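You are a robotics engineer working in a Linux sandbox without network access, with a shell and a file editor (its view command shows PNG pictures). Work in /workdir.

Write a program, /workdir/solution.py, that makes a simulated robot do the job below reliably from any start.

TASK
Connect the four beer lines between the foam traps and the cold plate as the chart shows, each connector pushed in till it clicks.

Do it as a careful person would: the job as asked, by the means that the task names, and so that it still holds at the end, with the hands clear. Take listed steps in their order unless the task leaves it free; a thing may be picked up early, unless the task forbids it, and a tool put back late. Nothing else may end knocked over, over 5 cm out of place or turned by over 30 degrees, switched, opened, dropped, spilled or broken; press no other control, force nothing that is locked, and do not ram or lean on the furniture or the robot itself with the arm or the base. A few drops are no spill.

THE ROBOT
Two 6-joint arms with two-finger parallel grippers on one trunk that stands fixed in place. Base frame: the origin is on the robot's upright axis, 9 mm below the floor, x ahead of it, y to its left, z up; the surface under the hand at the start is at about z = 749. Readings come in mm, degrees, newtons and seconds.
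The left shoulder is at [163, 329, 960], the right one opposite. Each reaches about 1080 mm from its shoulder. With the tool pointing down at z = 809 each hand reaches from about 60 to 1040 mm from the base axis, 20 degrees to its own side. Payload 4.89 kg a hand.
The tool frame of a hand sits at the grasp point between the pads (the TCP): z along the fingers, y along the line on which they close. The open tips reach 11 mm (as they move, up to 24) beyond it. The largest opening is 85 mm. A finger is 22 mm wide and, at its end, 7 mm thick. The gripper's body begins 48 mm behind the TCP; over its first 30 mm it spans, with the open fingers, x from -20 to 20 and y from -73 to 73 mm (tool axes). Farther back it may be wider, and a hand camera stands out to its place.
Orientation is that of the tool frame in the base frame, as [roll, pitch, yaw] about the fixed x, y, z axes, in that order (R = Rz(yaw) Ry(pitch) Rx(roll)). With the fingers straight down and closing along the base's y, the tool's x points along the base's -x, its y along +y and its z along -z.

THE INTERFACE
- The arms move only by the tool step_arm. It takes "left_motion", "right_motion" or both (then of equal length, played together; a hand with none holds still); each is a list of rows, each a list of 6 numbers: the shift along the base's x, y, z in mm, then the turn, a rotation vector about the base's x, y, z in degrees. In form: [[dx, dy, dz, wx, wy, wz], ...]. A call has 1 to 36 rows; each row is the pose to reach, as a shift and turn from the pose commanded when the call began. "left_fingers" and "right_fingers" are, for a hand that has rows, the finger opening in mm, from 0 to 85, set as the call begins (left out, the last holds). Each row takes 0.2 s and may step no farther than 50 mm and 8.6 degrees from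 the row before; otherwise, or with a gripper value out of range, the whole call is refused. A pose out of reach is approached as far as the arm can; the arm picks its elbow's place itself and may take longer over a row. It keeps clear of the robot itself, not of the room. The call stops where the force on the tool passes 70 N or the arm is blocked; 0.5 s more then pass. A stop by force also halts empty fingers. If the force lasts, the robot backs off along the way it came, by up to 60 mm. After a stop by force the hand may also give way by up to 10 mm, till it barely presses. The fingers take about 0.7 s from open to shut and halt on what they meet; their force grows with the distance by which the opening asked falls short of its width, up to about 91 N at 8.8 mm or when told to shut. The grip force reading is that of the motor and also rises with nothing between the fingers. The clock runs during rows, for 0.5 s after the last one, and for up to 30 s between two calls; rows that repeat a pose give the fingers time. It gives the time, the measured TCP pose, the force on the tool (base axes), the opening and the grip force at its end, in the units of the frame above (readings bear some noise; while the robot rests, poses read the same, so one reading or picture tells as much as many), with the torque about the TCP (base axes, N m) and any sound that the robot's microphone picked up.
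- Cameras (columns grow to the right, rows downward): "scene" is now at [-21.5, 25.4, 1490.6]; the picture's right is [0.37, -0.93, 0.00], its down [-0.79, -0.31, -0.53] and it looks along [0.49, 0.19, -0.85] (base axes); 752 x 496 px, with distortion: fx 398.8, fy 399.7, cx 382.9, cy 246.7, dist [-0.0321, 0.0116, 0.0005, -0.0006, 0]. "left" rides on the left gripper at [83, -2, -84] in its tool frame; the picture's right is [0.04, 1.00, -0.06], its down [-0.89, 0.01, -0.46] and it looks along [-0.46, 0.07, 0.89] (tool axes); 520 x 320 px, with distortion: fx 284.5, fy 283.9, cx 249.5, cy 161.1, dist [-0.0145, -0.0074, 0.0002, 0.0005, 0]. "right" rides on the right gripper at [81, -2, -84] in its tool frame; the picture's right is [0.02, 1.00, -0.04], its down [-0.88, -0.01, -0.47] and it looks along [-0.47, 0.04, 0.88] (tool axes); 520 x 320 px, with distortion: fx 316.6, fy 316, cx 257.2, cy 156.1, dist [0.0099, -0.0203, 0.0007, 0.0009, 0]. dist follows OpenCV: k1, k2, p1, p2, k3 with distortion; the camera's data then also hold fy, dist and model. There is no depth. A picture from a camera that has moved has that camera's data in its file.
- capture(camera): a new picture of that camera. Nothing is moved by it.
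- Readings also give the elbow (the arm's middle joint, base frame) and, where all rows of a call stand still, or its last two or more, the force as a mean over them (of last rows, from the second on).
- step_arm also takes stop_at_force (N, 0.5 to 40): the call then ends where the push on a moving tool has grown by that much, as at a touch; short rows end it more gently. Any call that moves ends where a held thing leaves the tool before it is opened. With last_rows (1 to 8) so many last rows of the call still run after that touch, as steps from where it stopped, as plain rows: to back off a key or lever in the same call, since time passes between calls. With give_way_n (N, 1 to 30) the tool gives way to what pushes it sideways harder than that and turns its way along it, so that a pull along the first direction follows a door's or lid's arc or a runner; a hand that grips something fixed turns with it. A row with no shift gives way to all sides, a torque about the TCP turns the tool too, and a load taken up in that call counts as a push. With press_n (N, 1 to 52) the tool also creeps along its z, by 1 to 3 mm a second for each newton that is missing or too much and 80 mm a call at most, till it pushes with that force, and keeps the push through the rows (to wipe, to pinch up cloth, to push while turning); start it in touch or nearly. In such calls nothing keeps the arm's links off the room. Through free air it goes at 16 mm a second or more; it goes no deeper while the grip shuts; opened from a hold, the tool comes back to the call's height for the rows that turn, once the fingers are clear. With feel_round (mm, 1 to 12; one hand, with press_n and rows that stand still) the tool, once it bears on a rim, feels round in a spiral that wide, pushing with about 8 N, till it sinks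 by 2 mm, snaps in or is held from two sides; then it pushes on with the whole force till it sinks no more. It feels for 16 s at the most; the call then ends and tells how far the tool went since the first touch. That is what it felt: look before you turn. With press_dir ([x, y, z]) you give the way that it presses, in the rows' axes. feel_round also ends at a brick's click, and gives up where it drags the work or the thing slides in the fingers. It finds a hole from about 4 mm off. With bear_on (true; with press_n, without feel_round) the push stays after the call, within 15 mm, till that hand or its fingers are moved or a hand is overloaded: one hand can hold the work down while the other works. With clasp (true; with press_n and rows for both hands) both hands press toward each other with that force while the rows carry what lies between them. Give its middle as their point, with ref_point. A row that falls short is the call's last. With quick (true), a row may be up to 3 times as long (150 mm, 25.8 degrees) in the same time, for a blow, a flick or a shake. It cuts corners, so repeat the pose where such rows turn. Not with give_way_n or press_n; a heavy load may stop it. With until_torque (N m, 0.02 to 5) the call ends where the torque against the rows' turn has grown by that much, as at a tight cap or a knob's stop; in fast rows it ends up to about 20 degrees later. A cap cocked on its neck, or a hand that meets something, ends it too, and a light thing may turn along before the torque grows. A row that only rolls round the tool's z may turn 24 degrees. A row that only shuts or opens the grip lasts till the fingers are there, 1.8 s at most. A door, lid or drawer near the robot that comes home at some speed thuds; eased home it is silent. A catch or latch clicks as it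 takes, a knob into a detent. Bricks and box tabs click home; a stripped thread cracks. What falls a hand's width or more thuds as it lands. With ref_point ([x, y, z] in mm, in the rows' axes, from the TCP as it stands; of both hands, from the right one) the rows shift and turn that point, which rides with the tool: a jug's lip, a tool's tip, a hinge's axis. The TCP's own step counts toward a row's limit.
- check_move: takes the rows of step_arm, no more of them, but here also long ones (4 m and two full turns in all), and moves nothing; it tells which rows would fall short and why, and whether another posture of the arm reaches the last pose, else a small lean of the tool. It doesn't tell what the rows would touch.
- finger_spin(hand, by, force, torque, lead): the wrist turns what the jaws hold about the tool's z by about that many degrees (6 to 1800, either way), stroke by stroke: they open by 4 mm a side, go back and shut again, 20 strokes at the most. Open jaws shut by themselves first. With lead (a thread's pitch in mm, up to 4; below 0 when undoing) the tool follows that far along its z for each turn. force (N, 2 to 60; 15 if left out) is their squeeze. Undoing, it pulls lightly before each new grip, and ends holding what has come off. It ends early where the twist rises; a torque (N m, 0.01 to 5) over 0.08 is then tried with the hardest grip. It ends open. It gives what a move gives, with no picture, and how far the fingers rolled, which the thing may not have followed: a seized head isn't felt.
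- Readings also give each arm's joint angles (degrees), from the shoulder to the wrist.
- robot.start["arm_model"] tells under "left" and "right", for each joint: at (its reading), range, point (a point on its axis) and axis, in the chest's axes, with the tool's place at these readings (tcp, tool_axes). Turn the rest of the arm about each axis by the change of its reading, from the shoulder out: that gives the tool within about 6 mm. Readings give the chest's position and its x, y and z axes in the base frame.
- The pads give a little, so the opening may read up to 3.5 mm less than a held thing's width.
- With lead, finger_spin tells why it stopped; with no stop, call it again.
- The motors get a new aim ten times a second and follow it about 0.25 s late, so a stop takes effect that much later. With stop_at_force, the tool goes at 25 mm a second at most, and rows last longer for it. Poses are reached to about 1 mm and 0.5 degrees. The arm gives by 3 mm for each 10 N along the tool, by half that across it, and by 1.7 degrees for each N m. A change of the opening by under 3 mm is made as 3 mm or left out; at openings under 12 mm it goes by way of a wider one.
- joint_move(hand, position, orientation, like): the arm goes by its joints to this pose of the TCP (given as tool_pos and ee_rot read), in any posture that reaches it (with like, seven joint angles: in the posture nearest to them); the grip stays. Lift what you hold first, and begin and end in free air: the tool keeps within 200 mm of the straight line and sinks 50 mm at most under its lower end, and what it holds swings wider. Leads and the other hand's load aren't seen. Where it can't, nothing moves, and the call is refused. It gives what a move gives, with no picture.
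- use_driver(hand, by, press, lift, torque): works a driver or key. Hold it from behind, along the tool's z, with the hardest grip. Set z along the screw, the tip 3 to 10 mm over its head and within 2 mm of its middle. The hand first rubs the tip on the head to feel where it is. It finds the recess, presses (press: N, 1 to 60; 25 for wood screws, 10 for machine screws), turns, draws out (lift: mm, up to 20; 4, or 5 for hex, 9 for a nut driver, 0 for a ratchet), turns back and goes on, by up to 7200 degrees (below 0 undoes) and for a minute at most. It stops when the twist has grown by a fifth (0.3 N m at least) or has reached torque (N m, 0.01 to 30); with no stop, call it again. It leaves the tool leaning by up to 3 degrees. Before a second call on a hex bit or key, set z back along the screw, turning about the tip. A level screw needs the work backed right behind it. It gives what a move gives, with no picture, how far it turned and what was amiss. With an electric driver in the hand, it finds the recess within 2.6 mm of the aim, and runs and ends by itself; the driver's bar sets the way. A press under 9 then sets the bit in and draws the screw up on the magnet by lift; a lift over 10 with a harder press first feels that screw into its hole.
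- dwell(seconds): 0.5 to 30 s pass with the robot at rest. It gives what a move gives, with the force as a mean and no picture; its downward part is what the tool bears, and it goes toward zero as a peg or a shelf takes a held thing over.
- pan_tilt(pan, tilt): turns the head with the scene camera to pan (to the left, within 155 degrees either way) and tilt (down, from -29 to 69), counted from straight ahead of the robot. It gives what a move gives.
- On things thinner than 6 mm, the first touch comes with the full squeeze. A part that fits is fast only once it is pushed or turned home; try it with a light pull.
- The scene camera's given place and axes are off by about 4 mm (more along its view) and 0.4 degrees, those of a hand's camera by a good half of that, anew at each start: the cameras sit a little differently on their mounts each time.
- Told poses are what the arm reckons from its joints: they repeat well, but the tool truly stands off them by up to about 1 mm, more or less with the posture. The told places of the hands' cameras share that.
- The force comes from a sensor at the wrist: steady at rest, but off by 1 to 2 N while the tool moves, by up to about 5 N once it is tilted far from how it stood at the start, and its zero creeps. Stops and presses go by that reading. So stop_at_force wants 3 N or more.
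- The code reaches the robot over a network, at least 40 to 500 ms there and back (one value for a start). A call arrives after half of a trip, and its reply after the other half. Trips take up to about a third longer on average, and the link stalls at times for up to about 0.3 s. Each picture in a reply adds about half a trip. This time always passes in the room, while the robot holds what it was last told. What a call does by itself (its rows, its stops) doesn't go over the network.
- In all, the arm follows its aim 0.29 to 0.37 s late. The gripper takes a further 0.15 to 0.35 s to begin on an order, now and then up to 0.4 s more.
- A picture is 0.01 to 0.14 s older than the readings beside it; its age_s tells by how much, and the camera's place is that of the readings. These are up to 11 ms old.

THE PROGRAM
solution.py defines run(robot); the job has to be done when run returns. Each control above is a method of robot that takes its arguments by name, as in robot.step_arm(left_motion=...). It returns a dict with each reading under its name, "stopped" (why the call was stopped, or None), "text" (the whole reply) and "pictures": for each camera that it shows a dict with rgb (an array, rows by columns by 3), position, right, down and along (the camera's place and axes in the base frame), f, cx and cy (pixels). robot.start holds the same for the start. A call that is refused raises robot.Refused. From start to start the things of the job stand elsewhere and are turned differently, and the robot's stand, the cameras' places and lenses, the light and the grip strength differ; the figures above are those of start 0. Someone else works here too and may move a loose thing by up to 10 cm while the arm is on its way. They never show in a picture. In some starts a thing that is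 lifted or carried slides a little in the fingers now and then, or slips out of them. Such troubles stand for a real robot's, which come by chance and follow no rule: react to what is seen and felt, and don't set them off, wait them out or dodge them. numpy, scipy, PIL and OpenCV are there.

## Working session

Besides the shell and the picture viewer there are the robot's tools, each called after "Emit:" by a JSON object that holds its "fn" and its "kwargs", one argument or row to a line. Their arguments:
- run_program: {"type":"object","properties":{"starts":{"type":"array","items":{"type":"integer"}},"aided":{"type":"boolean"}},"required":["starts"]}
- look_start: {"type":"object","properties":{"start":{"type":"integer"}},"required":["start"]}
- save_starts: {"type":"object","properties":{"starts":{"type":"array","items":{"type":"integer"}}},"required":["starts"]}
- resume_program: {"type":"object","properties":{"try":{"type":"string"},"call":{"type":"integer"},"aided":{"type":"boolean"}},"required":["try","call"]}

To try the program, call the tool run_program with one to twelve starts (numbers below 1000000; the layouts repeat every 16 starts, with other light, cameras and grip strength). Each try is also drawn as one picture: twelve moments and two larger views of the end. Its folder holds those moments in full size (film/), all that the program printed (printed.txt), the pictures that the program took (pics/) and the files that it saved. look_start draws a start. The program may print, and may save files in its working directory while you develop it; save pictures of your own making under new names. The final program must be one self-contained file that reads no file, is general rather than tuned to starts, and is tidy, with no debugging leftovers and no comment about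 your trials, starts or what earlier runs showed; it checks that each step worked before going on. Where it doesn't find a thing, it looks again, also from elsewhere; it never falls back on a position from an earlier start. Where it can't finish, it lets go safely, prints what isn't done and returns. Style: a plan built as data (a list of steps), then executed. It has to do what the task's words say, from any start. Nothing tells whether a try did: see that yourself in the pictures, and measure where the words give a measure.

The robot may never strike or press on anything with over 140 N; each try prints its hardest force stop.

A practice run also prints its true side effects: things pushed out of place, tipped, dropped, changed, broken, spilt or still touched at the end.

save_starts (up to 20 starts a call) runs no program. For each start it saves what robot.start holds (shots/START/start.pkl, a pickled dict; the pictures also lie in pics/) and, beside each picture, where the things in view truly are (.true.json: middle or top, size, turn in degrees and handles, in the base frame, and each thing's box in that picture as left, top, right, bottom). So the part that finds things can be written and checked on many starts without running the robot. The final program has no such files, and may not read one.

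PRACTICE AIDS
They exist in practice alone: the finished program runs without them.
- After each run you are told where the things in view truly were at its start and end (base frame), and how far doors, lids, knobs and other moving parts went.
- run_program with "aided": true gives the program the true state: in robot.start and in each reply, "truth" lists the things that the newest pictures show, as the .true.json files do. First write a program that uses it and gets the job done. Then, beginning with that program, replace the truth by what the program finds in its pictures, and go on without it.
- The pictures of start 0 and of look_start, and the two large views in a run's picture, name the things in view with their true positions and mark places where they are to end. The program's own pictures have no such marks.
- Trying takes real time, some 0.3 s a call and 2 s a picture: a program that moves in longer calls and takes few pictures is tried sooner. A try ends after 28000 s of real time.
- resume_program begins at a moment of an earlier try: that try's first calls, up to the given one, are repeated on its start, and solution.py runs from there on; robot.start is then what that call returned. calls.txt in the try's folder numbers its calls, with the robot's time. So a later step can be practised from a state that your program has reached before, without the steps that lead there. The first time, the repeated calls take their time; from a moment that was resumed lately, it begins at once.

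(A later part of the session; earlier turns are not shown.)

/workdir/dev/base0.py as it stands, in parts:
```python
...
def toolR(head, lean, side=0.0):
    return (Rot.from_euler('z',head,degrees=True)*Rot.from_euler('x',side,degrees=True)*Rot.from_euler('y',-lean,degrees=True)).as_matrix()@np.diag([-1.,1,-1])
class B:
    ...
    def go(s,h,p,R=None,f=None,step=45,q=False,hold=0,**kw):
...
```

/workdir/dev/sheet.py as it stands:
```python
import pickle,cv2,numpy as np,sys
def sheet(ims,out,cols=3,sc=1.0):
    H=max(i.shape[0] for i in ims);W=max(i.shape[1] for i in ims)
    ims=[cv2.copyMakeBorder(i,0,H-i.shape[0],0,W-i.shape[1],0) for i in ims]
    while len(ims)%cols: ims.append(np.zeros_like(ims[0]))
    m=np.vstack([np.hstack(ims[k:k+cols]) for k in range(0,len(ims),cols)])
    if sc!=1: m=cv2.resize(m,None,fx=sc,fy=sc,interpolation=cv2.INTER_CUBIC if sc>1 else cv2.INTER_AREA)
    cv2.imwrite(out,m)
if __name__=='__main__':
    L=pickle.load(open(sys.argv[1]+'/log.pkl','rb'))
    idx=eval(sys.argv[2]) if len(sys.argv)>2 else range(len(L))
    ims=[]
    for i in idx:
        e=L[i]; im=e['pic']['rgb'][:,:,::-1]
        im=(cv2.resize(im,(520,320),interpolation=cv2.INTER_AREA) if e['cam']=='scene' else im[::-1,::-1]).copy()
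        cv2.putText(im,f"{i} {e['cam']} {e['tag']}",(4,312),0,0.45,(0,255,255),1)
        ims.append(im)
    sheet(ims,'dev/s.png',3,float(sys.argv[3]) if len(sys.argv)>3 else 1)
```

```bash
cd /workdir; cat dev/base0.py > solution.py; cat >> solution.py <<'E'
def run(robot):
    b=B(robot); seen=set()
    def chk(h,poses):
        p0,R0=b.cmd[h]
        rows=[list(map(float,np.r_[np.array(p)-p0,Rot.from_matrix(R@R0.T).as_rotvec(degrees=True)])) for p,R in poses]
        r=robot.check_move(**{h+'_motion':rows})
        import re
        k=re.sub(r'[-\d.]+','#',r['text'])
        if k not in seen: seen.add(k); print(r)
        return r
    b.go('left',[450,400,950],toolR(90,11),f=26)
    b.go('right',[450,-200,950],toolR(90,11),f=26)
    res={}
    for name,R in [('nom',toolR(90,11)),('roll',toolR(90,0,18))]:
        for x in (200,240,280,320,360):
            for y in (200,280,360,440,520,600):
                res[name,x,y]=chk('left',[([x,y,900],R),([x,y,770],R)])['text']
    b.go('left',[750,400,1150],toolR(0,0),f=26)
    for name,R in [('Rnom',toolR(90,11)),('R35',toolR(90,35))]:
        for x in (200,280,360):
            for y in (440,520,560,600):
                res[name,x,y]=chk('right',[([400,200,950],R),([x,y,900],R),([x,y,770],R)])['text']
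    pickle.dump(res,open('res.pkl','wb'))
E
```

```text
(no output)
```

Emit:
{"fn": "run_program", "kwargs": {
  "starts": [0],
  "aided": true
}}

```text
start 0: the program ran to its end; ended at 19 s after 87 calls; force stops 0; side effects: none; picture: runs/006_start0/film.png
truly, at the start (base frame, mm): red beer line middle [408.0, 241.0, 753.0]; red connector middle [379.0, 485.0, 757.0], turned -173.0 degrees; red connector middle [425.0, -5.0, 757.0], turned 179.0 degrees; yellow beer line middle [277.0, 203.0, 753.0]; yellow connector middle [287.0, 446.0, 757.0], turned -16.0 degrees; yellow connector middle [281.0, -43.0, 757.0], turned 178.0 degrees; blue beer line middle [459.0, 282.0, 753.0]; blue connector middle [464.0, 528.0, 757.0], turned 175.0 degrees; blue connector middle [485.0, 39.0, 757.0], turned -33.0 degrees; white beer line middle [329.0, 306.0, 753.0]; white connector middle [333.0, 552.0, 757.0], turned 180.0 degrees; white connector middle [325.0, 60.0, 757.0], turned -4.0 degrees; whisky box middle [460.0, -118.0, 766.0], turned -91.0 degrees; shortbread box middle [536.0, -122.0, 766.0], turned -87.0 degrees; whisky box middle [384.0, -131.0, 766.0], turned -87.0 degrees; tweed purse middle [660.0, -105.0, 762.0]
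truly, at the end (base frame, mm): red beer line middle [408.0, 241.0, 753.0]; red connector middle [379.0, 485.0, 757.0], turned -173.0 degrees; red connector middle [425.0, -5.0, 757.0], turned 179.0 degrees; yellow beer line middle [277.0, 203.0, 753.0]; yellow connector middle [287.0, 446.0, 757.0], turned -16.0 degrees; yellow connector middle [281.0, -43.0, 757.0], turned 178.0 degrees; blue beer line middle [459.0, 282.0, 753.0]; blue connector middle [464.0, 528.0, 757.0], turned 175.0 degrees; blue connector middle [485.0, 39.0, 757.0], turned -33.0 degrees; white beer line middle [329.0, 306.0, 753.0]; white connector middle [333.0, 552.0, 757.0], turned 180.0 degrees; white connector middle [325.0, 60.0, 757.0], turned -4.0 degrees; whisky box middle [460.0, -118.0, 766.0], turned -91.0 degrees; whisky box middle [384.0, -131.0, 766.0], turned -87.0 degrees; brown carton left bottom flap middle [440.0, -300.0, 758.0], turned to 0.0 degrees (shut 90.0, open 0.0); shortbread box middle [536.0, -122.0, 766.0], turned -87.0 degrees
truly, parts that move: brown carton left bottom flap turns from 90 (shut) to 0 (open) degrees: 0 at the start, 0 to 0 on the way, 0 at the end
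rs': [[381.0, 462.0, 757.0], [426.0, 18.0, 757.0], [426.0, 18.0, 757.0], [381.0, 462.0, 757.0]], 'top_z': 757.0}, {'name': 'red connector', 'centre': [379.0, 485.0, 757.0], 'size': [16.0, 16.0, 52.0], 'yaw': -173.0, 'tilt': 90, 'foot_top_z': [749.0, 765.0]}, {'name': 'red connector', 'centre': [425.0, -5.0, 757.0], 'size': [16.0, 16.0, 52.0], 'yaw': 179.0, 'tilt': 90, 'foot_top_z': [749.0, 765.0]}, {'name': 'yellow beer line', 'centre': [277.0, 203.0, 753.0], 'corners': [[281.0, 423.0, 757.0], [282.0, -19.0, 757.0], [282.0, -19.0, 757.0], [281.0, 423.0, 757.0]], 'top_z': 757.0}, {'name': 'yellow connector', 'centre': [287.0, 446.0, 757.0], 'size': [16.0, 16.0, 52.0], 'yaw': -16.0, 'tilt': 90, 'foot_top_z': [749.0, 765.0]}, {'name': 'yellow connector', 'centre': [281.0, -43.0, 757.0], 'size': [16.0, 16.0, 52.0], 'yaw': 178.0, 'tilt': 90, 'foot_top_z': [749.0, 765.0]}, {'name': 'blue beer line', 'centre': [459.0, 282.0, 753.0], 'corners': [[461.0, 505.0, 757.0], [481.0, 63.0, 757.0], [481.0, 63.0, 757.0], [461.0, 505.0, 757.0]], 'top_z': 757.0}, {'name': 'blue connector', 'centre': [464.0, 528.0, 757.0], 'size': [16.0, 16.0, 52.0], 'yaw': 175.0, 'tilt': 90, 'foot_top_z': [749.0, 765.0]}, {'name': 'blue connector', 'centre': [485.0, 39.0, 757.0], 'size': [16.0, 16.0, 52.0], 'yaw': -33.0, 'tilt': 90, 'foot_top_z': [749.0, 765.0]}, {'name': 'white beer line', 'centre': [329.0, 306.0, 753.0], 'corners': [[325.0, 84.0, 757.0], [325.0, 84.0, 757.0], [333.0, 528.0, 757.0], [333.0, 528.0, 757.0]], 'top_z': 757.0}, {'name': 'white connector', 'centre': [333.0, 552.0, 757.0], 'size': [16.0, 16.0, 52.0], 'yaw': 180.0, 'tilt': 90, 'foot_top_z': [749.0, 765.0]}, {'name': 'white connector', 'centre': [325.0, 60.0, 757.0], 'size': [16.0, 16.0, 52.0], 'yaw': -4.0, 'tilt': 90, 'foot_top_z':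 [749.0, 765.0]}, {'name': 'whisky box', 'centre': [460.0, -118.0, 766.0], 'size': [105.0, 34.0, 34.0], 'yaw': -91.0, 'tilt': 0, 'foot_top_z': [749.0, 784.0]}, {'name': 'whisky box', 'centre': [384.0, -131.0, 766.0], 'size': [105.0, 34.0, 34.0], 'yaw': -87.0, 'tilt': 0, 'foot_top_z': [749.0, 784.0]}, {'name': 'brown carton left bottom flap', 'centre': [440.0, -300.0, 758.0], 'handles': [[402.0, -294.0, 758.0]], 'moves': 'turns', 'axis': [-0.73, -0.68, 0.03], 'pivot': [466.0, -328.0, 758.0], 'now': 0.0, 'shut_open': [90.0, 0.0]}, {'name': 'shortbread box', 'centre': [536.0, -122.0, 766.0], 'size': [102.0, 51.0, 34.0], 'yaw': -87.0, 'tilt': 0, 'foot_top_z': [749.0, 784.0]}], 'pictures': {}}
```

```bash
cd /workdir; d=$(ls -d runs/* | tail -1); head -12 $d/printed.txt | cut -c1-700; python3 -c "
import pickle
r=pickle.load(open('$d/res.pkl','rb'))
for k,v in r.items(): print(k,v[:75].replace('\n','|'))
" | awk '{print}' | sed 's/every row.*/OK/' | paste - - | cut -c1-220
```

```text
{'stopped': None, 'text': "left hand would fall short: row 2 (row 2: the arm would meet the robot's body; short by 14.0 mm and 0.0 degrees; no clear posture reaches the last pose from here; it does with the tool turned by [0.0, 15.0, 3.0] degrees about the base axes)", 'left hand would fall short': "row 2 (row 2: the arm would meet the robot's body; short by 14.0 mm and 0.0 degrees; no clear posture reaches the last pose from here; it does with the tool turned by [0.0, 15.0, 3.0] degrees about the base axes)", 'truth': [{'name': 'red beer line', 'centre': [408.0, 241.0, 753.0], 'corners': [[381.0, 462.0, 757.0], [426.0, 18.0, 757.0], [426.0, 18.0, 757.0], [381.0, 462.0, 757.0]], 'top_z': 757
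{'stopped': None, 'text': "left hand would fall short: row 1, 2 (row 1: the arm would meet the robot's body; short by 26.0 mm and 0.0 degrees; no clear posture reaches the last pose from here; it does with the tool turned by [0.0, 15.0, 3.0] degrees about the base axes)", 'left hand would fall short': "row 1, 2 (row 1: the arm would meet the robot's body; short by 26.0 mm and 0.0 degrees; no clear posture reaches the last pose from here; it does with the tool turned by [0.0, 15.0, 3.0] degrees about the base axes)", 'truth': [{'name': 'red beer line', 'centre': [408.0, 241.0, 753.0], 'corners': [[381.0, 462.0, 757.0], [426.0, 18.0, 757.0], [426.0, 18.0, 757.0], [381.0, 462.0, 757.0]], 'top_z
{'stopped': None, 'text': "left hand would fall short: row 1, 2 (row 1: the arm would meet the robot's body; short by 46.0 mm and 0.0 degrees; no clear posture reaches the last pose from here)", 'left hand would fall short': "row 1, 2 (row 1: the arm would meet the robot's body; short by 46.0 mm and 0.0 degrees; no clear posture reaches the last pose from here)", 'truth': [{'name': 'red beer line', 'centre': [408.0, 241.0, 753.0], 'corners': [[381.0, 462.0, 757.0], [426.0, 18.0, 757.0], [426.0, 18.0, 757.0], [381.0, 462.0, 757.0]], 'top_z': 757.0}, {'name': 'red connector', 'centre': [379.0, 485.0, 757.0], 'size': [16.0, 16.0, 52.0], 'yaw': -173.0, 'tilt': 90, 'foot_top_z': [749.0, 765.0]}, 
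{'stopped': None, 'text': 'every row is in reach', 'every row is in reach': '', 'truth': [{'name': 'red beer line', 'centre': [408.0, 241.0, 753.0], 'corners': [[381.0, 462.0, 757.0], [426.0, 18.0, 757.0], [426.0, 18.0, 757.0], [381.0, 462.0, 757.0]], 'top_z': 757.0}, {'name': 'red connector', 'centre': [379.0, 485.0, 757.0], 'size': [16.0, 16.0, 52.0], 'yaw': -173.0, 'tilt': 90, 'foot_top_z': [749.0, 765.0]}, {'name': 'red connector', 'centre': [425.0, -5.0, 757.0], 'size': [16.0, 16.0, 52.0], 'yaw': 179.0, 'tilt': 90, 'foot_top_z': [749.0, 765.0]}, {'name': 'yellow beer line', 'centre': [277.0, 203.0, 753.0], 'corners': [[281.0, 423.0, 757.0], [282.0, -19.0, 757.0], [282.0, -19.0, 757.0], 
{'stopped': None, 'text': "left hand would fall short: row 2 (row 2: the arm would meet the robot's body; short by 99.0 mm and 0.0 degrees; another posture of the arm reaches the last pose)", 'left hand would fall short': "row 2 (row 2: the arm would meet the robot's body; short by 99.0 mm and 0.0 degrees; another posture of the arm reaches the last pose)", 'truth': [{'name': 'red beer line', 'centre': [408.0, 241.0, 753.0], 'corners': [[381.0, 462.0, 757.0], [426.0, 18.0, 757.0], [426.0, 18.0, 757.0], [381.0, 462.0, 757.0]], 'top_z': 757.0}, {'name': 'red connector', 'centre': [379.0, 485.0, 757.0], 'size': [16.0, 16.0, 52.0], 'yaw': -173.0, 'tilt': 90, 'foot_top_z': [749.0, 765.0]}, {'name
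{'stopped': None, 'text': "left hand would fall short: row 1, 2 (row 1: the arm would meet the robot's body; short by 14.0 mm and 0.0 degrees; another posture of the arm reaches the last pose)", 'left hand would fall short': "row 1, 2 (row 1: the arm would meet the robot's body; short by 14.0 mm and 0.0 degrees; another posture of the arm reaches the last pose)", 'truth': [{'name': 'red beer line', 'centre': [408.0, 241.0, 753.0], 'corners': [[381.0, 462.0, 757.0], [426.0, 18.0, 757.0], [426.0, 18.0, 757.0], [381.0, 462.0, 757.0]], 'top_z': 757.0}, {'name': 'red connector', 'centre': [379.0, 485.0, 757.0], 'size': [16.0, 16.0, 52.0], 'yaw': -173.0, 'tilt': 90, 'foot_top_z': [749.0, 765.0]}, 
{'stopped': None, 'text': 'right hand would fall short: row 2, 3 (row 2: the arm would meet the other arm; short by 147.0 mm and 0.0 degrees; no clear posture reaches the last pose from here; it does with the tool turned by [0.0, 29.0, 6.0] degrees about the base axes)', 'right hand would fall short': 'row 2, 3 (row 2: the arm would meet the other arm; short by 147.0 mm and 0.0 degrees; no clear posture reaches the last pose from here; it does with the tool turned by [0.0, 29.0, 6.0] degrees about the base axes)', 'truth': [{'name': 'red beer line', 'centre': [408.0, 241.0, 753.0], 'corners': [[381.0, 462.0, 757.0], [426.0, 18.0, 757.0], [426.0, 18.0, 757.0], [381.0, 462.0, 757.0]], 'top_z':
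{'stopped': None, 'text': 'right hand would fall short: row 2, 3 (row 2: the arm would meet the other arm; short by 207.0 mm and 0.0 degrees; no clear posture reaches the last pose from here)', 'right hand would fall short': 'row 2, 3 (row 2: the arm would meet the other arm; short by 207.0 mm and 0.0 degrees; no clear posture reaches the last pose from here)', 'truth': [{'name': 'red beer line', 'centre': [408.0, 241.0, 753.0], 'corners': [[381.0, 462.0, 757.0], [426.0, 18.0, 757.0], [426.0, 18.0, 757.0], [381.0, 462.0, 757.0]], 'top_z': 757.0}, {'name': 'red connector', 'centre': [379.0, 485.0, 757.0], 'size': [16.0, 16.0, 52.0], 'yaw': -173.0, 'tilt': 90, 'foot_top_z': [749.0, 765.0]}, {'
{'stopped': None, 'text': 'right hand would fall short: row 2, 3 (row 2: the arm would meet the other arm; short by 46.0 mm and 0.0 degrees; another posture of the arm reaches the last pose)', 'right hand would fall short': 'row 2, 3 (row 2: the arm would meet the other arm; short by 46.0 mm and 0.0 degrees; another posture of the arm reaches the last pose)', 'truth': [{'name': 'red beer line', 'centre': [408.0, 241.0, 753.0], 'corners': [[381.0, 462.0, 757.0], [426.0, 18.0, 757.0], [426.0, 18.0, 757.0], [381.0, 462.0, 757.0]], 'top_z': 757.0}, {'name': 'red connector', 'centre': [379.0, 485.0, 757.0], 'size': [16.0, 16.0, 52.0], 'yaw': -173.0, 'tilt': 90, 'foot_top_z': [749.0, 765.0]}, {'na
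{'stopped': None, 'text': 'right hand would fall short: row 2, 3 (row 2: joint 3 at its end (1 is at the shoulder); short by 37.0 mm and 0.0 degrees; no clear posture reaches the last pose from here; it does with the tool turned by [30.0, 0.0, 0.0] degrees about the base axes)', 'right hand would fall short': 'row 2, 3 (row 2: joint 3 at its end (1 is at the shoulder); short by 37.0 mm and 0.0 degrees; no clear posture reaches the last pose from here; it does with the tool turned by [30.0, 0.0, 0.0] degrees about the base axes)', 'truth': [{'name': 'red beer line', 'centre': [408.0, 241.0, 753.0], 'corners': [[381.0, 462.0, 757.0], [426.0, 18.0, 757.0], [426.0, 18.0, 757.0], [381.0, 462.0, 7
{'stopped': None, 'text': 'right hand would fall short: row 2, 3 (row 2: joint 3 at its end (1 is at the shoulder); short by 81.0 mm and 0.0 degrees; no clear posture reaches the last pose from here)', 'right hand would fall short': 'row 2, 3 (row 2: joint 3 at its end (1 is at the shoulder); short by 81.0 mm and 0.0 degrees; no clear posture reaches the last pose from here)', 'truth': [{'name': 'red beer line', 'centre': [408.0, 241.0, 753.0], 'corners': [[381.0, 462.0, 757.0], [426.0, 18.0, 757.0], [426.0, 18.0, 757.0], [381.0, 462.0, 757.0]], 'top_z': 757.0}, {'name': 'red connector', 'centre': [379.0, 485.0, 757.0], 'size': [16.0, 16.0, 52.0], 'yaw': -173.0, 'tilt': 90, 'foot_top_z': [74
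('nom', 200, 200) left hand would fall short: row 2 (row 2: the arm would meet the robot's bo	('nom', 200, 280) left hand would fall short: row 2 (row 2: the arm would meet the robot's bo
('nom', 200, 360) left hand would fall short: row 1, 2 (row 1: the arm would meet the robot's	('nom', 200, 440) left hand would fall short: row 1, 2 (row 1: the arm would meet the robot's
('nom', 200, 520) left hand would fall short: row 1, 2 (row 1: the arm would meet the robot's	('nom', 200, 600) left hand would fall short: row 1, 2 (row 1: the arm would meet the robot's
('nom', 240, 200) OK	('nom', 240, 280) left hand would fall short: row 2 (row 2: the arm would meet the robot's bo
('nom', 240, 360) left hand would fall short: row 2 (row 2: the arm would meet the robot's bo	('nom', 240, 440) left hand would fall short: row 1, 2 (row 1: the arm would meet the robot's
('nom', 240, 520) left hand would fall short: row 1, 2 (row 1: the arm would meet the robot's	('nom', 240, 600) left hand would fall short: row 2 (row 2: the arm would meet the robot's bo
('nom', 280, 200) OK	('nom', 280, 280) OK
('nom', 280, 360) left hand would fall short: row 2 (row 2: the arm would meet the robot's bo	('nom', 280, 440) left hand would fall short: row 2 (row 2: the arm would meet the robot's bo
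('nom', 280, 520) left hand would fall short: row 2 (row 2: the arm would meet the robot's bo	('nom', 280, 600) left hand would fall short: row 2 (row 2: the arm would meet the robot's bo
('nom', 320, 200) OK	('nom', 320, 280) OK
('nom', 320, 360) OK	('nom', 320, 440) left hand would fall short: row 2 (row 2: the arm would meet the robot's bo
('nom', 320, 520) left hand would fall short: row 2 (row 2: the arm would meet the robot's bo	('nom', 320, 600) OK
('nom', 360, 200) OK	('nom', 360, 280) OK
('nom', 360, 360) OK	('nom', 360, 440) OK
('nom', 360, 520) OK	('nom', 360, 600) OK
('roll', 200, 200) OK	('roll', 200, 280) left hand would fall short: row 2 (row 2: the arm would meet the robot's bo
('roll', 200, 360) left hand would fall short: row 1, 2 (row 1: the arm would meet the robot's	('roll', 200, 440) left hand would fall short: row 1, 2 (row 1: the arm would meet the robot's
('roll', 200, 520) left hand would fall short: row 2 (row 2: the arm would meet the robot's bo	('roll', 200, 600) OK
('roll', 240, 200) OK	('roll', 240, 280) OK
('roll', 240, 360) left hand would fall short: row 2 (row 2: the arm would meet the robot's bo	('roll', 240, 440) left hand would fall short: row 2 (row 2: the arm would meet the robot's bo
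('roll', 240, 520) OK	('roll', 240, 600) OK
('roll', 280, 200) OK	('roll', 280, 280) OK
('roll', 280, 360) OK	('roll', 280, 440) OK
('roll', 280, 520) OK	('roll', 280, 600) OK
('roll', 320, 200) OK	('roll', 320, 280) OK
('roll', 320, 360) OK	('roll', 320, 440) OK
('roll', 320, 520) OK	('roll', 320, 600) OK
('roll', 360, 200) OK	('roll', 360, 280) OK
('roll', 360, 360) OK	('roll', 360, 440) OK
('roll', 360, 520) OK	('roll', 360, 600) OK
('Rnom', 200, 440) right hand would fall short: row 2, 3 (row 2: the arm would meet the other 	('Rnom', 200, 520) right hand would fall short: row 2, 3 (row 2: the arm would meet the other 
('Rnom', 200, 560) right hand would fall short: row 2, 3 (row 2: the arm would meet the other 	('Rnom', 200, 600) right hand would fall short: row 2, 3 (row 2: the arm would meet the other 
('Rnom', 280, 440) right hand would fall short: row 2, 3 (row 2: the arm would meet the other 	('Rnom', 280, 520) right hand would fall short: row 2, 3 (row 2: the arm would meet the other 
('Rnom', 280, 560) right hand would fall short: row 2, 3 (row 2: the arm would meet the other 	('Rnom', 280, 600) right hand would fall short: row 2, 3 (row 2: the arm would meet the other 
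('Rnom', 360, 440) OK	('Rnom', 360, 520) right hand would fall short: row 2, 3 (row 2: joint 3 at its end (1 is at t
('Rnom', 360, 560) right hand would fall short: row 2, 3 (row 2: joint 3 at its end (1 is at t	('Rnom', 360, 600) right hand would fall short: row 2, 3 (row 2: joint 3 at its end (1 is at t
('R35', 200, 440) right hand would fall short: row 2, 3 (row 2: the arm would meet the other 	('R35', 200, 520) right hand would fall short: row 2, 3 (row 2: the arm would meet the other 
('R35', 200, 560) right hand would fall short: row 2, 3 (row 2: the arm would meet the other 	('R35', 200, 600) right hand would fall short: row 2, 3 (row 2: the arm would meet the other 
('R35', 280, 440) OK	('R35', 280, 520) OK
('R35', 280, 560) OK	('R35', 280, 600) OK
('R35', 360, 440) OK	('R35', 360, 520) OK
('R35', 360, 560) OK	('R35', 360, 600) right hand would fall short: row 2, 3 (row 2: joint 3 at its end (1 is at t
```

Emit:
{"fn": "save_starts", "kwargs": {
  "starts": [20,21,22,23,24,25,26,27,28,29,30,31,32,33,34,35,36,37,38,39]
}}

```text
shots/20: start.pkl, 
shots/21: start.pkl, pics/000_scene.true.json, pics/000_right.true.json, pics/000_left.true.json
shots/22: start.pkl, 
shots/23: start.pkl, pics/000_scene.true.json, pics/000_right.true.json, pics/000_left.true.json
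shots/24: start.pkl, pics/000_scene.true.json, pics/000_right.true.json, pics/000_left.true.json
shots/25: start.pkl, pics/000_scene.true.json, pics/000_right.true.json, pics/000_left.true.json
shots/26: start.pkl, pics/000_scene.true.json, pics/000_right.true.json, pics/000_left.true.json
shots/27: start.pkl, pics/000_scene.true.json, pics/000_right.true.json, pics/000_left.true.json
shots/28: start.pkl, pics/000_scene.true.json, pics/000_right.true.json, pics/000_left.true.json
shots/29: start.pkl, pics/000_scene.true.json, pics/000_right.true.json, pics/000_left.true.json
shots/30: start.pkl, pics/000_scene.true.json, pics/000_right.true.json, pics/000_left.true.json
shots/31: start.pkl, pics/000_scene.true.json, pics/000_right.true.json, pics/000_left.true.json
shots/32: start.pkl, pics/000_scene.true.json, pics/000_right.true.json, pics/000_left.true.json
shots/33: start.pkl, pics/000_scene.true.json, pics/000_right.true.json, pics/000_left.true.json
shots/34: start.pkl, pics/000_scene.true.json, pics/000_right.true.json, pics/000_left.true.json
shots/35: start.pkl, pics/000_scene.true.json, pics/000_right.true.json, pics/000_left.true.json
shots/36: start.pkl, 
shots/37: start.pkl, pics/000_scene.true.json, pics/000_right.true.json, pics/000_left.true.json
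shots/38: start.pkl, 
shots/39: start.pkl, pics/000_scene.true.json, pics/000_right.true.json, pics/000_left.true.json
```

Emit:
{"fn": "save_starts", "kwargs": {
  "starts": [40,41,42,43,44,45,46,47,48,49,50,51,52,53,54,55,56,57,58,59]
}}

```text
shots/40: start.pkl, pics/000_scene.true.json, pics/000_right.true.json, pics/000_left.true.json
shots/41: start.pkl, pics/000_scene.true.json, pics/000_right.true.json, pics/000_left.true.json
start 42: the simulator could not run this start; take another
shots/43: start.pkl, pics/000_scene.true.json, pics/000_right.true.json, pics/000_left.true.json
shots/44: start.pkl, pics/000_scene.true.json, pics/000_right.true.json, pics/000_left.true.json
shots/45: start.pkl, pics/000_scene.true.json, pics/000_right.true.json, pics/000_left.true.json
shots/46: start.pkl, pics/000_scene.true.json, pics/000_right.true.json, pics/000_left.true.json
shots/47: start.pkl, pics/000_scene.true.json, pics/000_right.true.json, pics/000_left.true.json
shots/48: start.pkl, pics/000_scene.true.json, pics/000_right.true.json, pics/000_left.true.json
shots/49: start.pkl, pics/000_scene.true.json, pics/000_right.true.json, pics/000_left.true.json
shots/50: start.pkl, pics/000_scene.true.json, pics/000_right.true.json, pics/000_left.true.json
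shots/51: start.pkl, pics/000_scene.true.json, pics/000_right.true.json, pics/000_left.true.json
shots/52: start.pkl, 
shots/53: start.pkl, pics/000_scene.true.json, pics/000_right.true.json, pics/000_left.true.json
shots/54: start.pkl, 
shots/55: start.pkl, pics/000_scene.true.json, pics/000_right.true.json, pics/000_left.true.json
shots/56: start.pkl, pics/000_scene.true.json, pics/000_right.true.json, pics/000_left.true.json
shots/57: start.pkl, pics/000_scene.true.json, pics/000_right.true.json, pics/000_left.true.json
shots/58: start.pkl, pics/000_scene.true.json, pics/000_right.true.json, pics/000_left.true.json
shots/59: start.pkl, pics/000_scene.true.json, pics/000_right.true.json, pics/000_left.true.json
```

```bash
cd /workdir; mkdir -p src; cat > src/10_head.py <<'E'
"""Connect the four beer lines between the foam traps and the cold plate as the chart shows.

The left hand serves the foam traps and the right hand the cold plate. The robot finds the two
rows of sockets, calibrates each hand camera on them and reads the chart. Then, line by line, it
takes one connector in each hand, carries the line over and pushes each connector in until it
clicks. Lengths are in mm, angles in degrees and forces in newtons, all in the base frame.
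"""
import itertools
from dataclasses import dataclass, field

import cv2
import numpy as np
from scipy import ndimage
from scipy.optimize import least_squares
from scipy.spatial import cKDTree
from scipy.spatial.transform import Rotation

HANDS = ("left", "right")
COLOURS = ("red", "yellow", "blue", "white")
UP = np.array([0.0, 0.0, 1.0])

# Rough sizes of the things; places, heights and the sockets' spacing are measured at each start.
TABLE_GUESS = 742.0
SOCKET_HEIGHT, SOCKET_PITCH, SOCKET_RADIUS = 40.0, 50.0, 11.5
BLOCK_HALF_WIDTH, BLOCK_DEPTH, BLOCK_HEIGHT = 111.0, 95.0, 78.0
TRAP_SETBACK, TRAP_HALF_WIDTH, TRAP_HEIGHT = 8.0, 95.0, 150.0
PIN_LENGTH, BARREL_LENGTH, BARREL_RADIUS, FERRULE_LENGTH = 13.7, 29.4, 7.8, 7.8
TUBE_RADIUS = 3.5


class Trouble(Exception):
    """A step did not work; the message says what was seen or felt."""


# ------------------------------------------------------------------------------------ geometry

def unit(v):
    v = np.asarray(v, float)
    return v / np.linalg.norm(v, axis=-1, keepdims=True)


def ahead(heading):
    """The level unit vector with this heading."""
    return np.array([np.cos(np.radians(heading)), np.sin(np.radians(heading)), 0.0])


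def heading_of(v):
    return float(np.degrees(np.arctan2(v[1], v[0])))


def wrap(angle):
    return (angle + 180.0) % 360.0 - 180.0


def turn(vector):
    """The matrix of a rotation vector in degrees."""
    return Rotation.from_rotvec(vector, degrees=True).as_matrix()


def turn_between(first, second):
    """The rotation vector, in degrees about the base axes, that takes one frame to another."""
    return Rotation.from_matrix(second @ first.T).as_rotvec(degrees=True)


def tool_axes(heading, lean, roll=0.0):
    """Fingers down, tips leaning toward the heading, camera behind; roll moves the wrist right."""
    tilt = Rotation.from_euler("ZXY", [heading, roll, -lean], degrees=True).as_matrix()
    return tilt @ np.diag([-1.0, 1.0, -1.0])


class View:
    """A picture with its camera. A correction is a shift and a turn in the camera's own axes."""

    def __init__(self, picture, correction=np.zeros(6)):
        self.picture = picture
        self.rgb = np.asarray(picture["rgb"], np.float32)
        u, _, vt = np.linalg.svd(np.array([picture[k] for k in ("right", "down", "along")]).T)
        self.told = np.array(picture["position"], float), u @ vt
        self.focal = np.array([picture["f"], picture.get("fy", picture["f"])])
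        self.centre = np.array([picture["cx"], picture["cy"]])
        self.dist = np.array(picture.get("dist", np.zeros(5)), float)
        self.correct(correction)

    def correct(self, correction):
        position, axes = self.told
        self.position = position + axes @ correction[:3]
        self.axes = axes @ turn(correction[3:])

    def project(self, points):
        """Pixels of points; those behind the camera or far outside its field get -1000."""
        q = (np.asarray(points, float) - self.position) @ self.axes
        depth = np.maximum(q[..., 2], 1e-3)
        x, y = np.clip(q[..., 0] / depth, -9, 9), np.clip(q[..., 1] / depth, -9, 9)
        k1, k2, p1, p2, k3 = self.dist
        r = x * x + y * y
        gain = 1 + r * (k1 + r * (k2 + r * k3))
        bent = np.stack([x * gain + 2 * p1 * x * y + p2 * (r + 2 * x * x),
                         y * gain + 2 * p2 * x * y + p1 * (r + 2 * y * y)], -1)
        return np.where((r < 3)[..., None], bent * self.focal + self.centre, -1000.0)

    def rays(self, pixels):
        pixels = np.asarray(pixels, float)
        matrix = np.array([[self.focal[0], 0, self.centre[0]], [0, self.focal[1], self.centre[1]],
                           [0, 0, 1]])
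        flat = cv2.undistortPoints(pixels.reshape(-1, 1, 2), matrix, self.dist).reshape(-1, 2)
        rays = unit(np.c_[flat, np.ones(len(flat))] @ self.axes.T)
        return rays.reshape(pixels.shape[:-1] + (3,))

    def on_plane(self, pixels, point, normal=UP):
        rays = self.rays(pixels)
        return self.position + rays * ((point - self.position) @ normal / (rays @ normal))[..., None]

    def sees(self, points, border=1.0):
        pixels = self.project(points)
        size = np.array(self.rgb.shape[1::-1]) - 1
        return np.all((pixels >= border) & (pixels <= size - border), axis=-1)

    def sample(self, image, points):
        """Values of a one-channel image of this view at the pixels of the points."""
        pixels = self.project(points)
        return ndimage.map_coordinates(image, [pixels[..., 1], pixels[..., 0]], order=1,
                                       mode="nearest")

    def log_grey(self, blur):
        return np.log(cv2.GaussianBlur(self.rgb.mean(2), (0, 0), blur) + 6.0)


E
cat > src/20_sockets.py <<'E'
# ------------------------------------------------------------------------------------- sockets

@dataclass
class Row:
    """Four sockets on an upright face, numbered from the left; heading is the way in."""
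    middle: np.ndarray
    heading: float
    pitch: float = SOCKET_PITCH
    score: float = 0.0

    @property
    def inward(self):
        return ahead(self.heading)

    @property
    def left(self):
        return ahead(self.heading + 90)

    @property
    def sockets(self):
        return self.middle + np.outer([1.5, 0.5, -0.5, -1.5], self.left) * self.pitch

    def point(self, inward, left, up):
        return self.middle + inward * self.inward + left * self.left + up * UP

    def local(self, points):
        return (points - self.middle) @ np.array([self.inward, self.left, UP]).T


def face_circle(row, radius, angles):
    """Offsets on the face of a row; angle 0 is up."""
    a = np.radians(np.asarray(angles, float))[..., None]
    return np.asarray(radius)[..., None] * (np.sin(a) * row.left + np.cos(a) * UP)


def dark_spots(view, height):
    """Dark blobs of a socket's size, placed on the level plane at this height."""
    found = []
    for sigma in 1.3 * 1.35 ** np.arange(9):
        response = view.log_grey(1.7 * sigma) - view.log_grey(0.8 * sigma)
        peaks = (response == ndimage.maximum_filter(response, 5)) & (response > 0.04)
        pixels = np.argwhere(peaks)[:, ::-1].astype(float)
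        if len(pixels):
            points = view.on_plane(pixels, height * UP)
            depth = (points - view.position) @ view.axes[:, 2]
            size = sigma * depth / view.focal[0]
            keep = (size > 4.5) & (size < 8.5) & (np.hypot(points[:, 0], points[:, 1]) < 1400)
            found += zip(response[peaks][keep], points[keep])
    spots = np.empty((0, 3))
    for _, point in sorted(found, key=lambda f: -f[0])[:900]:
        if not np.any(np.linalg.norm(spots - point, axis=1) < 9):
            spots = np.vstack([spots, point])
    return spots


def find_rows(view, height):
    """Rows of four dark discs on a plain lighter face, the best first."""
    spots = dark_spots(view, height)
    if len(spots) < 4:
        return []
    tree, grey, rows = cKDTree(spots), view.log_grey(0.5), []
    for i, j in tree.query_pairs(3.4 * SOCKET_PITCH):
        first, last = sorted([spots[i], spots[j]], key=lambda p: -p[1])
        pitch, heading = np.linalg.norm(first - last) / 3, heading_of(first - last) - 90
        if pitch < 0.87 * SOCKET_PITCH or abs(heading) > 60:
            continue
        misses, which = tree.query(first + np.outer(np.arange(4) / 3, last - first))
        if misses.max() > 8:
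            continue
        row = Row(spots[which].mean(0), heading, pitch)
        centres = row.sockets[:, None]
        inside = view.sample(grey, centres + face_circle(row, 7.0, np.arange(0, 360, 30)))
        outside = view.sample(grey, centres + face_circle(row, 18.0, np.arange(60, 301, 20)))
        below = view.sample(grey, np.array([row.point(0, a, -23) for a in range(-80, 81, 5)]))
        contrast = np.quantile(outside, 0.15, axis=1) - np.quantile(inside, 0.7, axis=1)
        row.score = np.sort(contrast)[:2].mean() - 3 * np.abs(np.diff(below)).mean()
        rows.append(row)
    return sorted(rows, key=lambda r: -r.score)


def find_row_pair(view, height):
    """The foam traps' row and the cold plate's row, which stand side by side, or None."""
    best, best_score = None, 0.1
    for traps, plate in itertools.permutations(find_rows(view, height)[:15], 2):
        inward, left, _ = plate.local(traps.middle)
        beside = 215 < left < 380 and abs(inward) < 70 and abs(traps.heading - plate.heading) < 25
        if beside and traps.score + plate.score > best_score:
            best, best_score = (traps, plate), traps.score + plate.score
    return best


E
cat > dev/lib.py <<'E'
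import glob,sys,pickle,json,os
sys.path.insert(0,'/workdir/dev')
exec(compile(''.join(open(f).read() for f in sorted(glob.glob('/workdir/src/*.py'))),'src','exec'))
from sheet import sheet
np.set_printoptions(precision=2,suppress=True,linewidth=170)
def shots(): return sorted(int(p.split('/')[-2]) for p in glob.glob('/workdir/shots/*/start.pkl'))
def shot(i): return pickle.load(open(f'/workdir/shots/{i}/start.pkl','rb'))
def truth(i):
    seen={}
    for f in glob.glob(f'/workdir/shots/{i}/pics/*.true.json'):
        for t in json.load(open(f))['things']:
            if 'centre' in t: seen[(t['name'],tuple(t['centre']))]=t
    return list(seen.values())
def rect(v,P):
    m=v.project(P).astype('f4'); return cv2.remap(np.clip(v.rgb,0,255).astype('u1')[:,:,::-1],m[...,0],m[...,1],cv2.INTER_CUBIC)
E
cat > dev/t_rows.py <<'E'
from lib import *
import time
out={};ims=[]
for i in shots():
    s=shot(i); v=View(s['pictures']['scene']); T=truth(i)
    zs=[t['foot_top_z'][0] for t in T if 'box' in t['name']]
    t0=time.time(); p0=find_row_pair(v,TABLE_GUESS+40); dt=time.time()-t0
    z=zs[0] if zs else TABLE_GUESS
    p=find_row_pair(v,z+40)
    rows=find_rows(v,TABLE_GUESS+40)
    if p is None or p0 is None: print(i,'NONE',p0 is None,[(r.middle[:2].round(),round(r.score,2)) for r in rows[:4]]); continue
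    a,b=p; out[i]=p
    oth=[r.score for r in rows if min(np.linalg.norm(r.middle-q.middle) for q in p0)>20]
    print(i,a.middle.round(),'%.0f %.0f'%(a.heading,b.heading),b.local(a.middle)[:2].round(),'pitch %.1f %.1f sc %.2f %.2f other %.2f t %.1f'%(a.pitch,b.pitch,p0[0].score,p0[1].score,max(oth+[-9]),dt))
    r=Row((a.middle+b.middle)/2,heading_of(a.middle-b.middle)-90)
    X,Y=np.meshgrid(np.arange(60,-320,-2.),np.arange(440,-440,-2.),indexing='ij')
    im=rect(v,r.middle+X[...,None]*r.inward+Y[...,None]*r.left-34*UP); cv2.putText(im,str(i),(3,16),0,.6,(255,255,255),2); ims.append(im)
pickle.dump({k:[(r.middle,r.heading) for r in v] for k,v in out.items()},open('dev/rows.pkl','wb'))
sheet(ims[:28],'dev/s.png',4); sheet(ims[28:],'dev/s2.png',4)
E
python3 dev/t_rows.py
```

```text
0 [491. 385. 789.] 1 2 [  0. 260.] pitch 49.8 50.1 sc 0.78 0.75 other -0.07 t 0.8
1 [457. 332. 779.] 1 1 [ -1. 258.] pitch 49.6 50.9 sc 0.64 0.64 other 0.16 t 0.8
2 [850. 181. 777.] -13 -13 [  0. 259.] pitch 47.8 47.7 sc 0.66 0.76 other 0.13 t 0.8
3 [910. 159. 774.] -16 -14 [  3. 265.] pitch 50.4 49.1 sc 0.69 0.77 other 0.21 t 0.4
4 [516. 346. 782.] -1 -2 [ -3. 253.] pitch 44.8 44.6 sc 0.61 0.74 other 0.06 t 0.7
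5 [772. 169. 786.] -15 -15 [  1. 259.] pitch 49.2 48.8 sc 0.66 0.59 other 0.23 t 0.6
6 [523. 354. 782.] 4 4 [  1. 260.] pitch 47.7 47.5 sc 0.64 0.63 other 0.10 t 0.7
7 [510. 433. 774.] 6 5 [ -0. 259.] pitch 48.6 48.3 sc 0.63 0.72 other -0.02 t 1.0
8 [449. 307. 771.] 2 1 [ -3. 263.] pitch 49.5 49.5 sc 0.71 0.63 other -0.00 t 1.0
9 [904. 190. 787.] -8 -7 [  9. 259.] pitch 47.7 47.4 sc 0.57 0.64 other 0.13 t 1.1
11 [507. 417. 790.] 6 6 [  1. 262.] pitch 49.6 49.4 sc 0.74 0.75 other 0.24 t 0.4
12 [556. 330. 771.] 1 1 [ -1. 262.] pitch 48.6 48.6 sc 0.59 0.66 other 0.03 t 0.4
13 [922. 125. 771.] -31 -31 [  1. 262.] pitch 51.3 50.2 sc 0.61 0.63 other 0.25 t 0.5
14 [873. 258. 783.] -2 -2 [  3. 259.] pitch 48.8 50.1 sc 0.81 0.80 other 0.26 t 0.5
15 [540. 310. 781.] -1 1 [ -0. 261.] pitch 47.6 47.7 sc 0.59 0.74 other -0.14 t 0.8
16 [507. 391. 789.] 1 1 [ -1. 263.] pitch 50.2 50.3 sc 0.57 0.73 other 0.17 t 0.5
17 [474. 330. 779.] 1 1 [ -0. 264.] pitch 50.6 51.2 sc 0.67 0.79 other 0.02 t 0.6
18 NONE True [(array([791., -77.]), np.float32(0.68)), (array([653., 124.]), np.float32(-0.05)), (array([ 850., -476.]), np.float32(-0.07)), (array([ 826., -601.]), np.float32(-0.07))]
19 [905. 159. 774.] -14 -14 [  3. 264.] pitch 49.6 48.8 sc 0.50 0.57 other -0.09 t 0.4
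20 [509. 338. 782.] -2 -0 [  2. 256.] pitch 45.2 45.3 sc 0.59 0.55 other 0.02 t 0.4
21 [755. 166. 786.] -15 -14 [  2. 258.] pitch 49.2 48.7 sc 0.73 0.71 other 0.18 t 0.4
22 [520. 347. 782.] 5 5 [ -1. 257.] pitch 47.2 48.0 sc 0.70 0.73 other 0.32 t 0.4
23 [507. 427. 775.] 6 6 [  2. 258.] pitch 48.9 48.6 sc 0.72 0.78 other 0.17 t 0.4
24 [439. 323. 771.] 1 1 [ -1. 261.] pitch 48.9 49.5 sc 0.64 0.63 other 0.09 t 0.4
25 [902. 176. 787.] -8 -9 [ -6. 256.] pitch 47.5 47.7 sc 0.57 0.80 other 0.13 t 0.5
26 [578. 324. 775.] -7 -8 [ -4. 259.] pitch 49.8 50.3 sc 0.64 0.68 other 0.13 t 0.4
27 [492. 397. 790.] 7 6 [ -0. 258.] pitch 47.8 48.0 sc 0.64 0.72 other 0.15 t 0.8
28 [537. 321. 771.] 1 0 [ -4. 258.] pitch 48.4 48.4 sc 0.55 0.62 other 0.17 t 0.5
29 [924. 120. 771.] -32 -32 [ -3. 264.] pitch 52.4 51.4 sc 0.58 0.64 other 0.24 t 0.4
30 [882. 269. 783.] -3 -4 [ -3. 262.] pitch 50.1 50.5 sc 0.64 0.59 other 0.09 t 0.9
31 [547. 319. 781.] 0 -1 [ -5. 263.] pitch 48.7 48.0 sc 0.53 0.55 other 0.04 t 0.4
32 [509. 391. 789.] 0 1 [  1. 264.] pitch 50.3 50.4 sc 0.71 0.78 other 0.16 t 0.8
33 [454. 336. 779.] 2 2 [  1. 260.] pitch 50.7 50.0 sc 0.71 0.88 other -0.03 t 0.4
34 [851. 186. 777.] -13 -13 [ -3. 262.] pitch 49.2 48.8 sc 0.72 0.83 other -0.05 t 0.4
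35 [908. 156. 774.] -15 -16 [ -6. 262.] pitch 49.2 49.8 sc 0.78 0.80 other 0.19 t 0.7
36 [505. 344. 782.] -1 -1 [ -2. 255.] pitch 45.1 45.3 sc 0.60 0.53 other -0.09 t 0.4
37 [747. 171. 786.] -15 -14 [  3. 255.] pitch 49.3 47.8 sc 0.71 0.79 other -0.06 t 0.4
38 [517. 344. 782.] 6 4 [ -1. 258.] pitch 47.5 47.8 sc 0.53 0.69 other 0.17 t 0.7
39 [511. 431. 775.] 4 3 [ -5. 261.] pitch 49.8 49.2 sc 0.60 0.59 other 0.06 t 0.5
40 [445. 316. 771.] 1 1 [ -3. 258.] pitch 48.7 48.3 sc 0.76 0.69 other 0.03 t 0.8
41 [907. 190. 787.] -9 -11 [ -9. 260.] pitch 47.7 47.7 sc 0.52 0.50 other 0.10 t 0.4
43 [514. 404. 790.] 6 6 [ -2. 261.] pitch 47.5 49.0 sc 0.51 0.59 other 0.16 t 0.4
44 [543. 327. 771.] 0 1 [ -2. 257.] pitch 47.2 47.6 sc 0.60 0.64 other -0.05 t 0.4
45 [914. 118. 771.] -32 -31 [ -2. 263.] pitch 50.6 49.9 sc 0.56 0.61 other 0.19 t 0.4
46 [883. 267. 783.] -4 -5 [ -9. 264.] pitch 50.1 54.2 sc 0.61 0.03 other 0.08 t 0.6
47 [534. 317. 781.] 1 1 [  1. 259.] pitch 46.6 47.0 sc 0.53 0.59 other 0.05 t 0.4
48 [514. 387. 789.] 1 -0 [ -6. 261.] pitch 50.0 49.7 sc 0.73 0.75 other -0.03 t 0.7
49 [454. 333. 779.] 1 1 [ -1. 256.] pitch 48.9 50.7 sc 0.65 0.75 other 0.23 t 0.4
50 [853. 174. 777.] -13 -13 [  1. 259.] pitch 48.1 48.4 sc 0.75 0.79 other 0.15 t 0.6
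51 [898. 156. 774.] -17 -17 [ -4. 260.] pitch 48.7 48.2 sc 0.62 0.74 other 0.12 t 0.4
52 [512. 350. 782.] -1 -0 [  2. 257.] pitch 46.4 45.3 sc 0.55 0.53 other 0.11 t 0.4
53 [752. 164. 786.] -14 -14 [  3. 260.] pitch 47.9 48.8 sc 0.69 0.69 other 0.11 t 0.4
54 [522. 351. 782.] 5 5 [  2. 259.] pitch 48.8 47.8 sc 0.60 0.66 other 0.05 t 0.5
55 [511. 431. 775.] 5 4 [ -3. 260.] pitch 49.3 48.9 sc 0.71 0.69 other -0.03 t 0.4
56 [451. 310. 771.] 1 1 [ -0. 262.] pitch 50.2 49.6 sc 0.67 0.63 other 0.03 t 0.4
57 [910. 192. 787.] -9 -6 [  9. 258.] pitch 47.9 47.1 sc 0.48 0.09 other 0.01 t 0.4
58 [575. 326. 775.] -7 -7 [ -2. 261.] pitch 49.7 50.2 sc 0.73 0.74 other 0.18 t 0.6
59 [496. 401. 790.] 5 5 [ -3. 256.] pitch 48.2 47.4 sc 0.65 0.67 other 0.10 t 0.4
```

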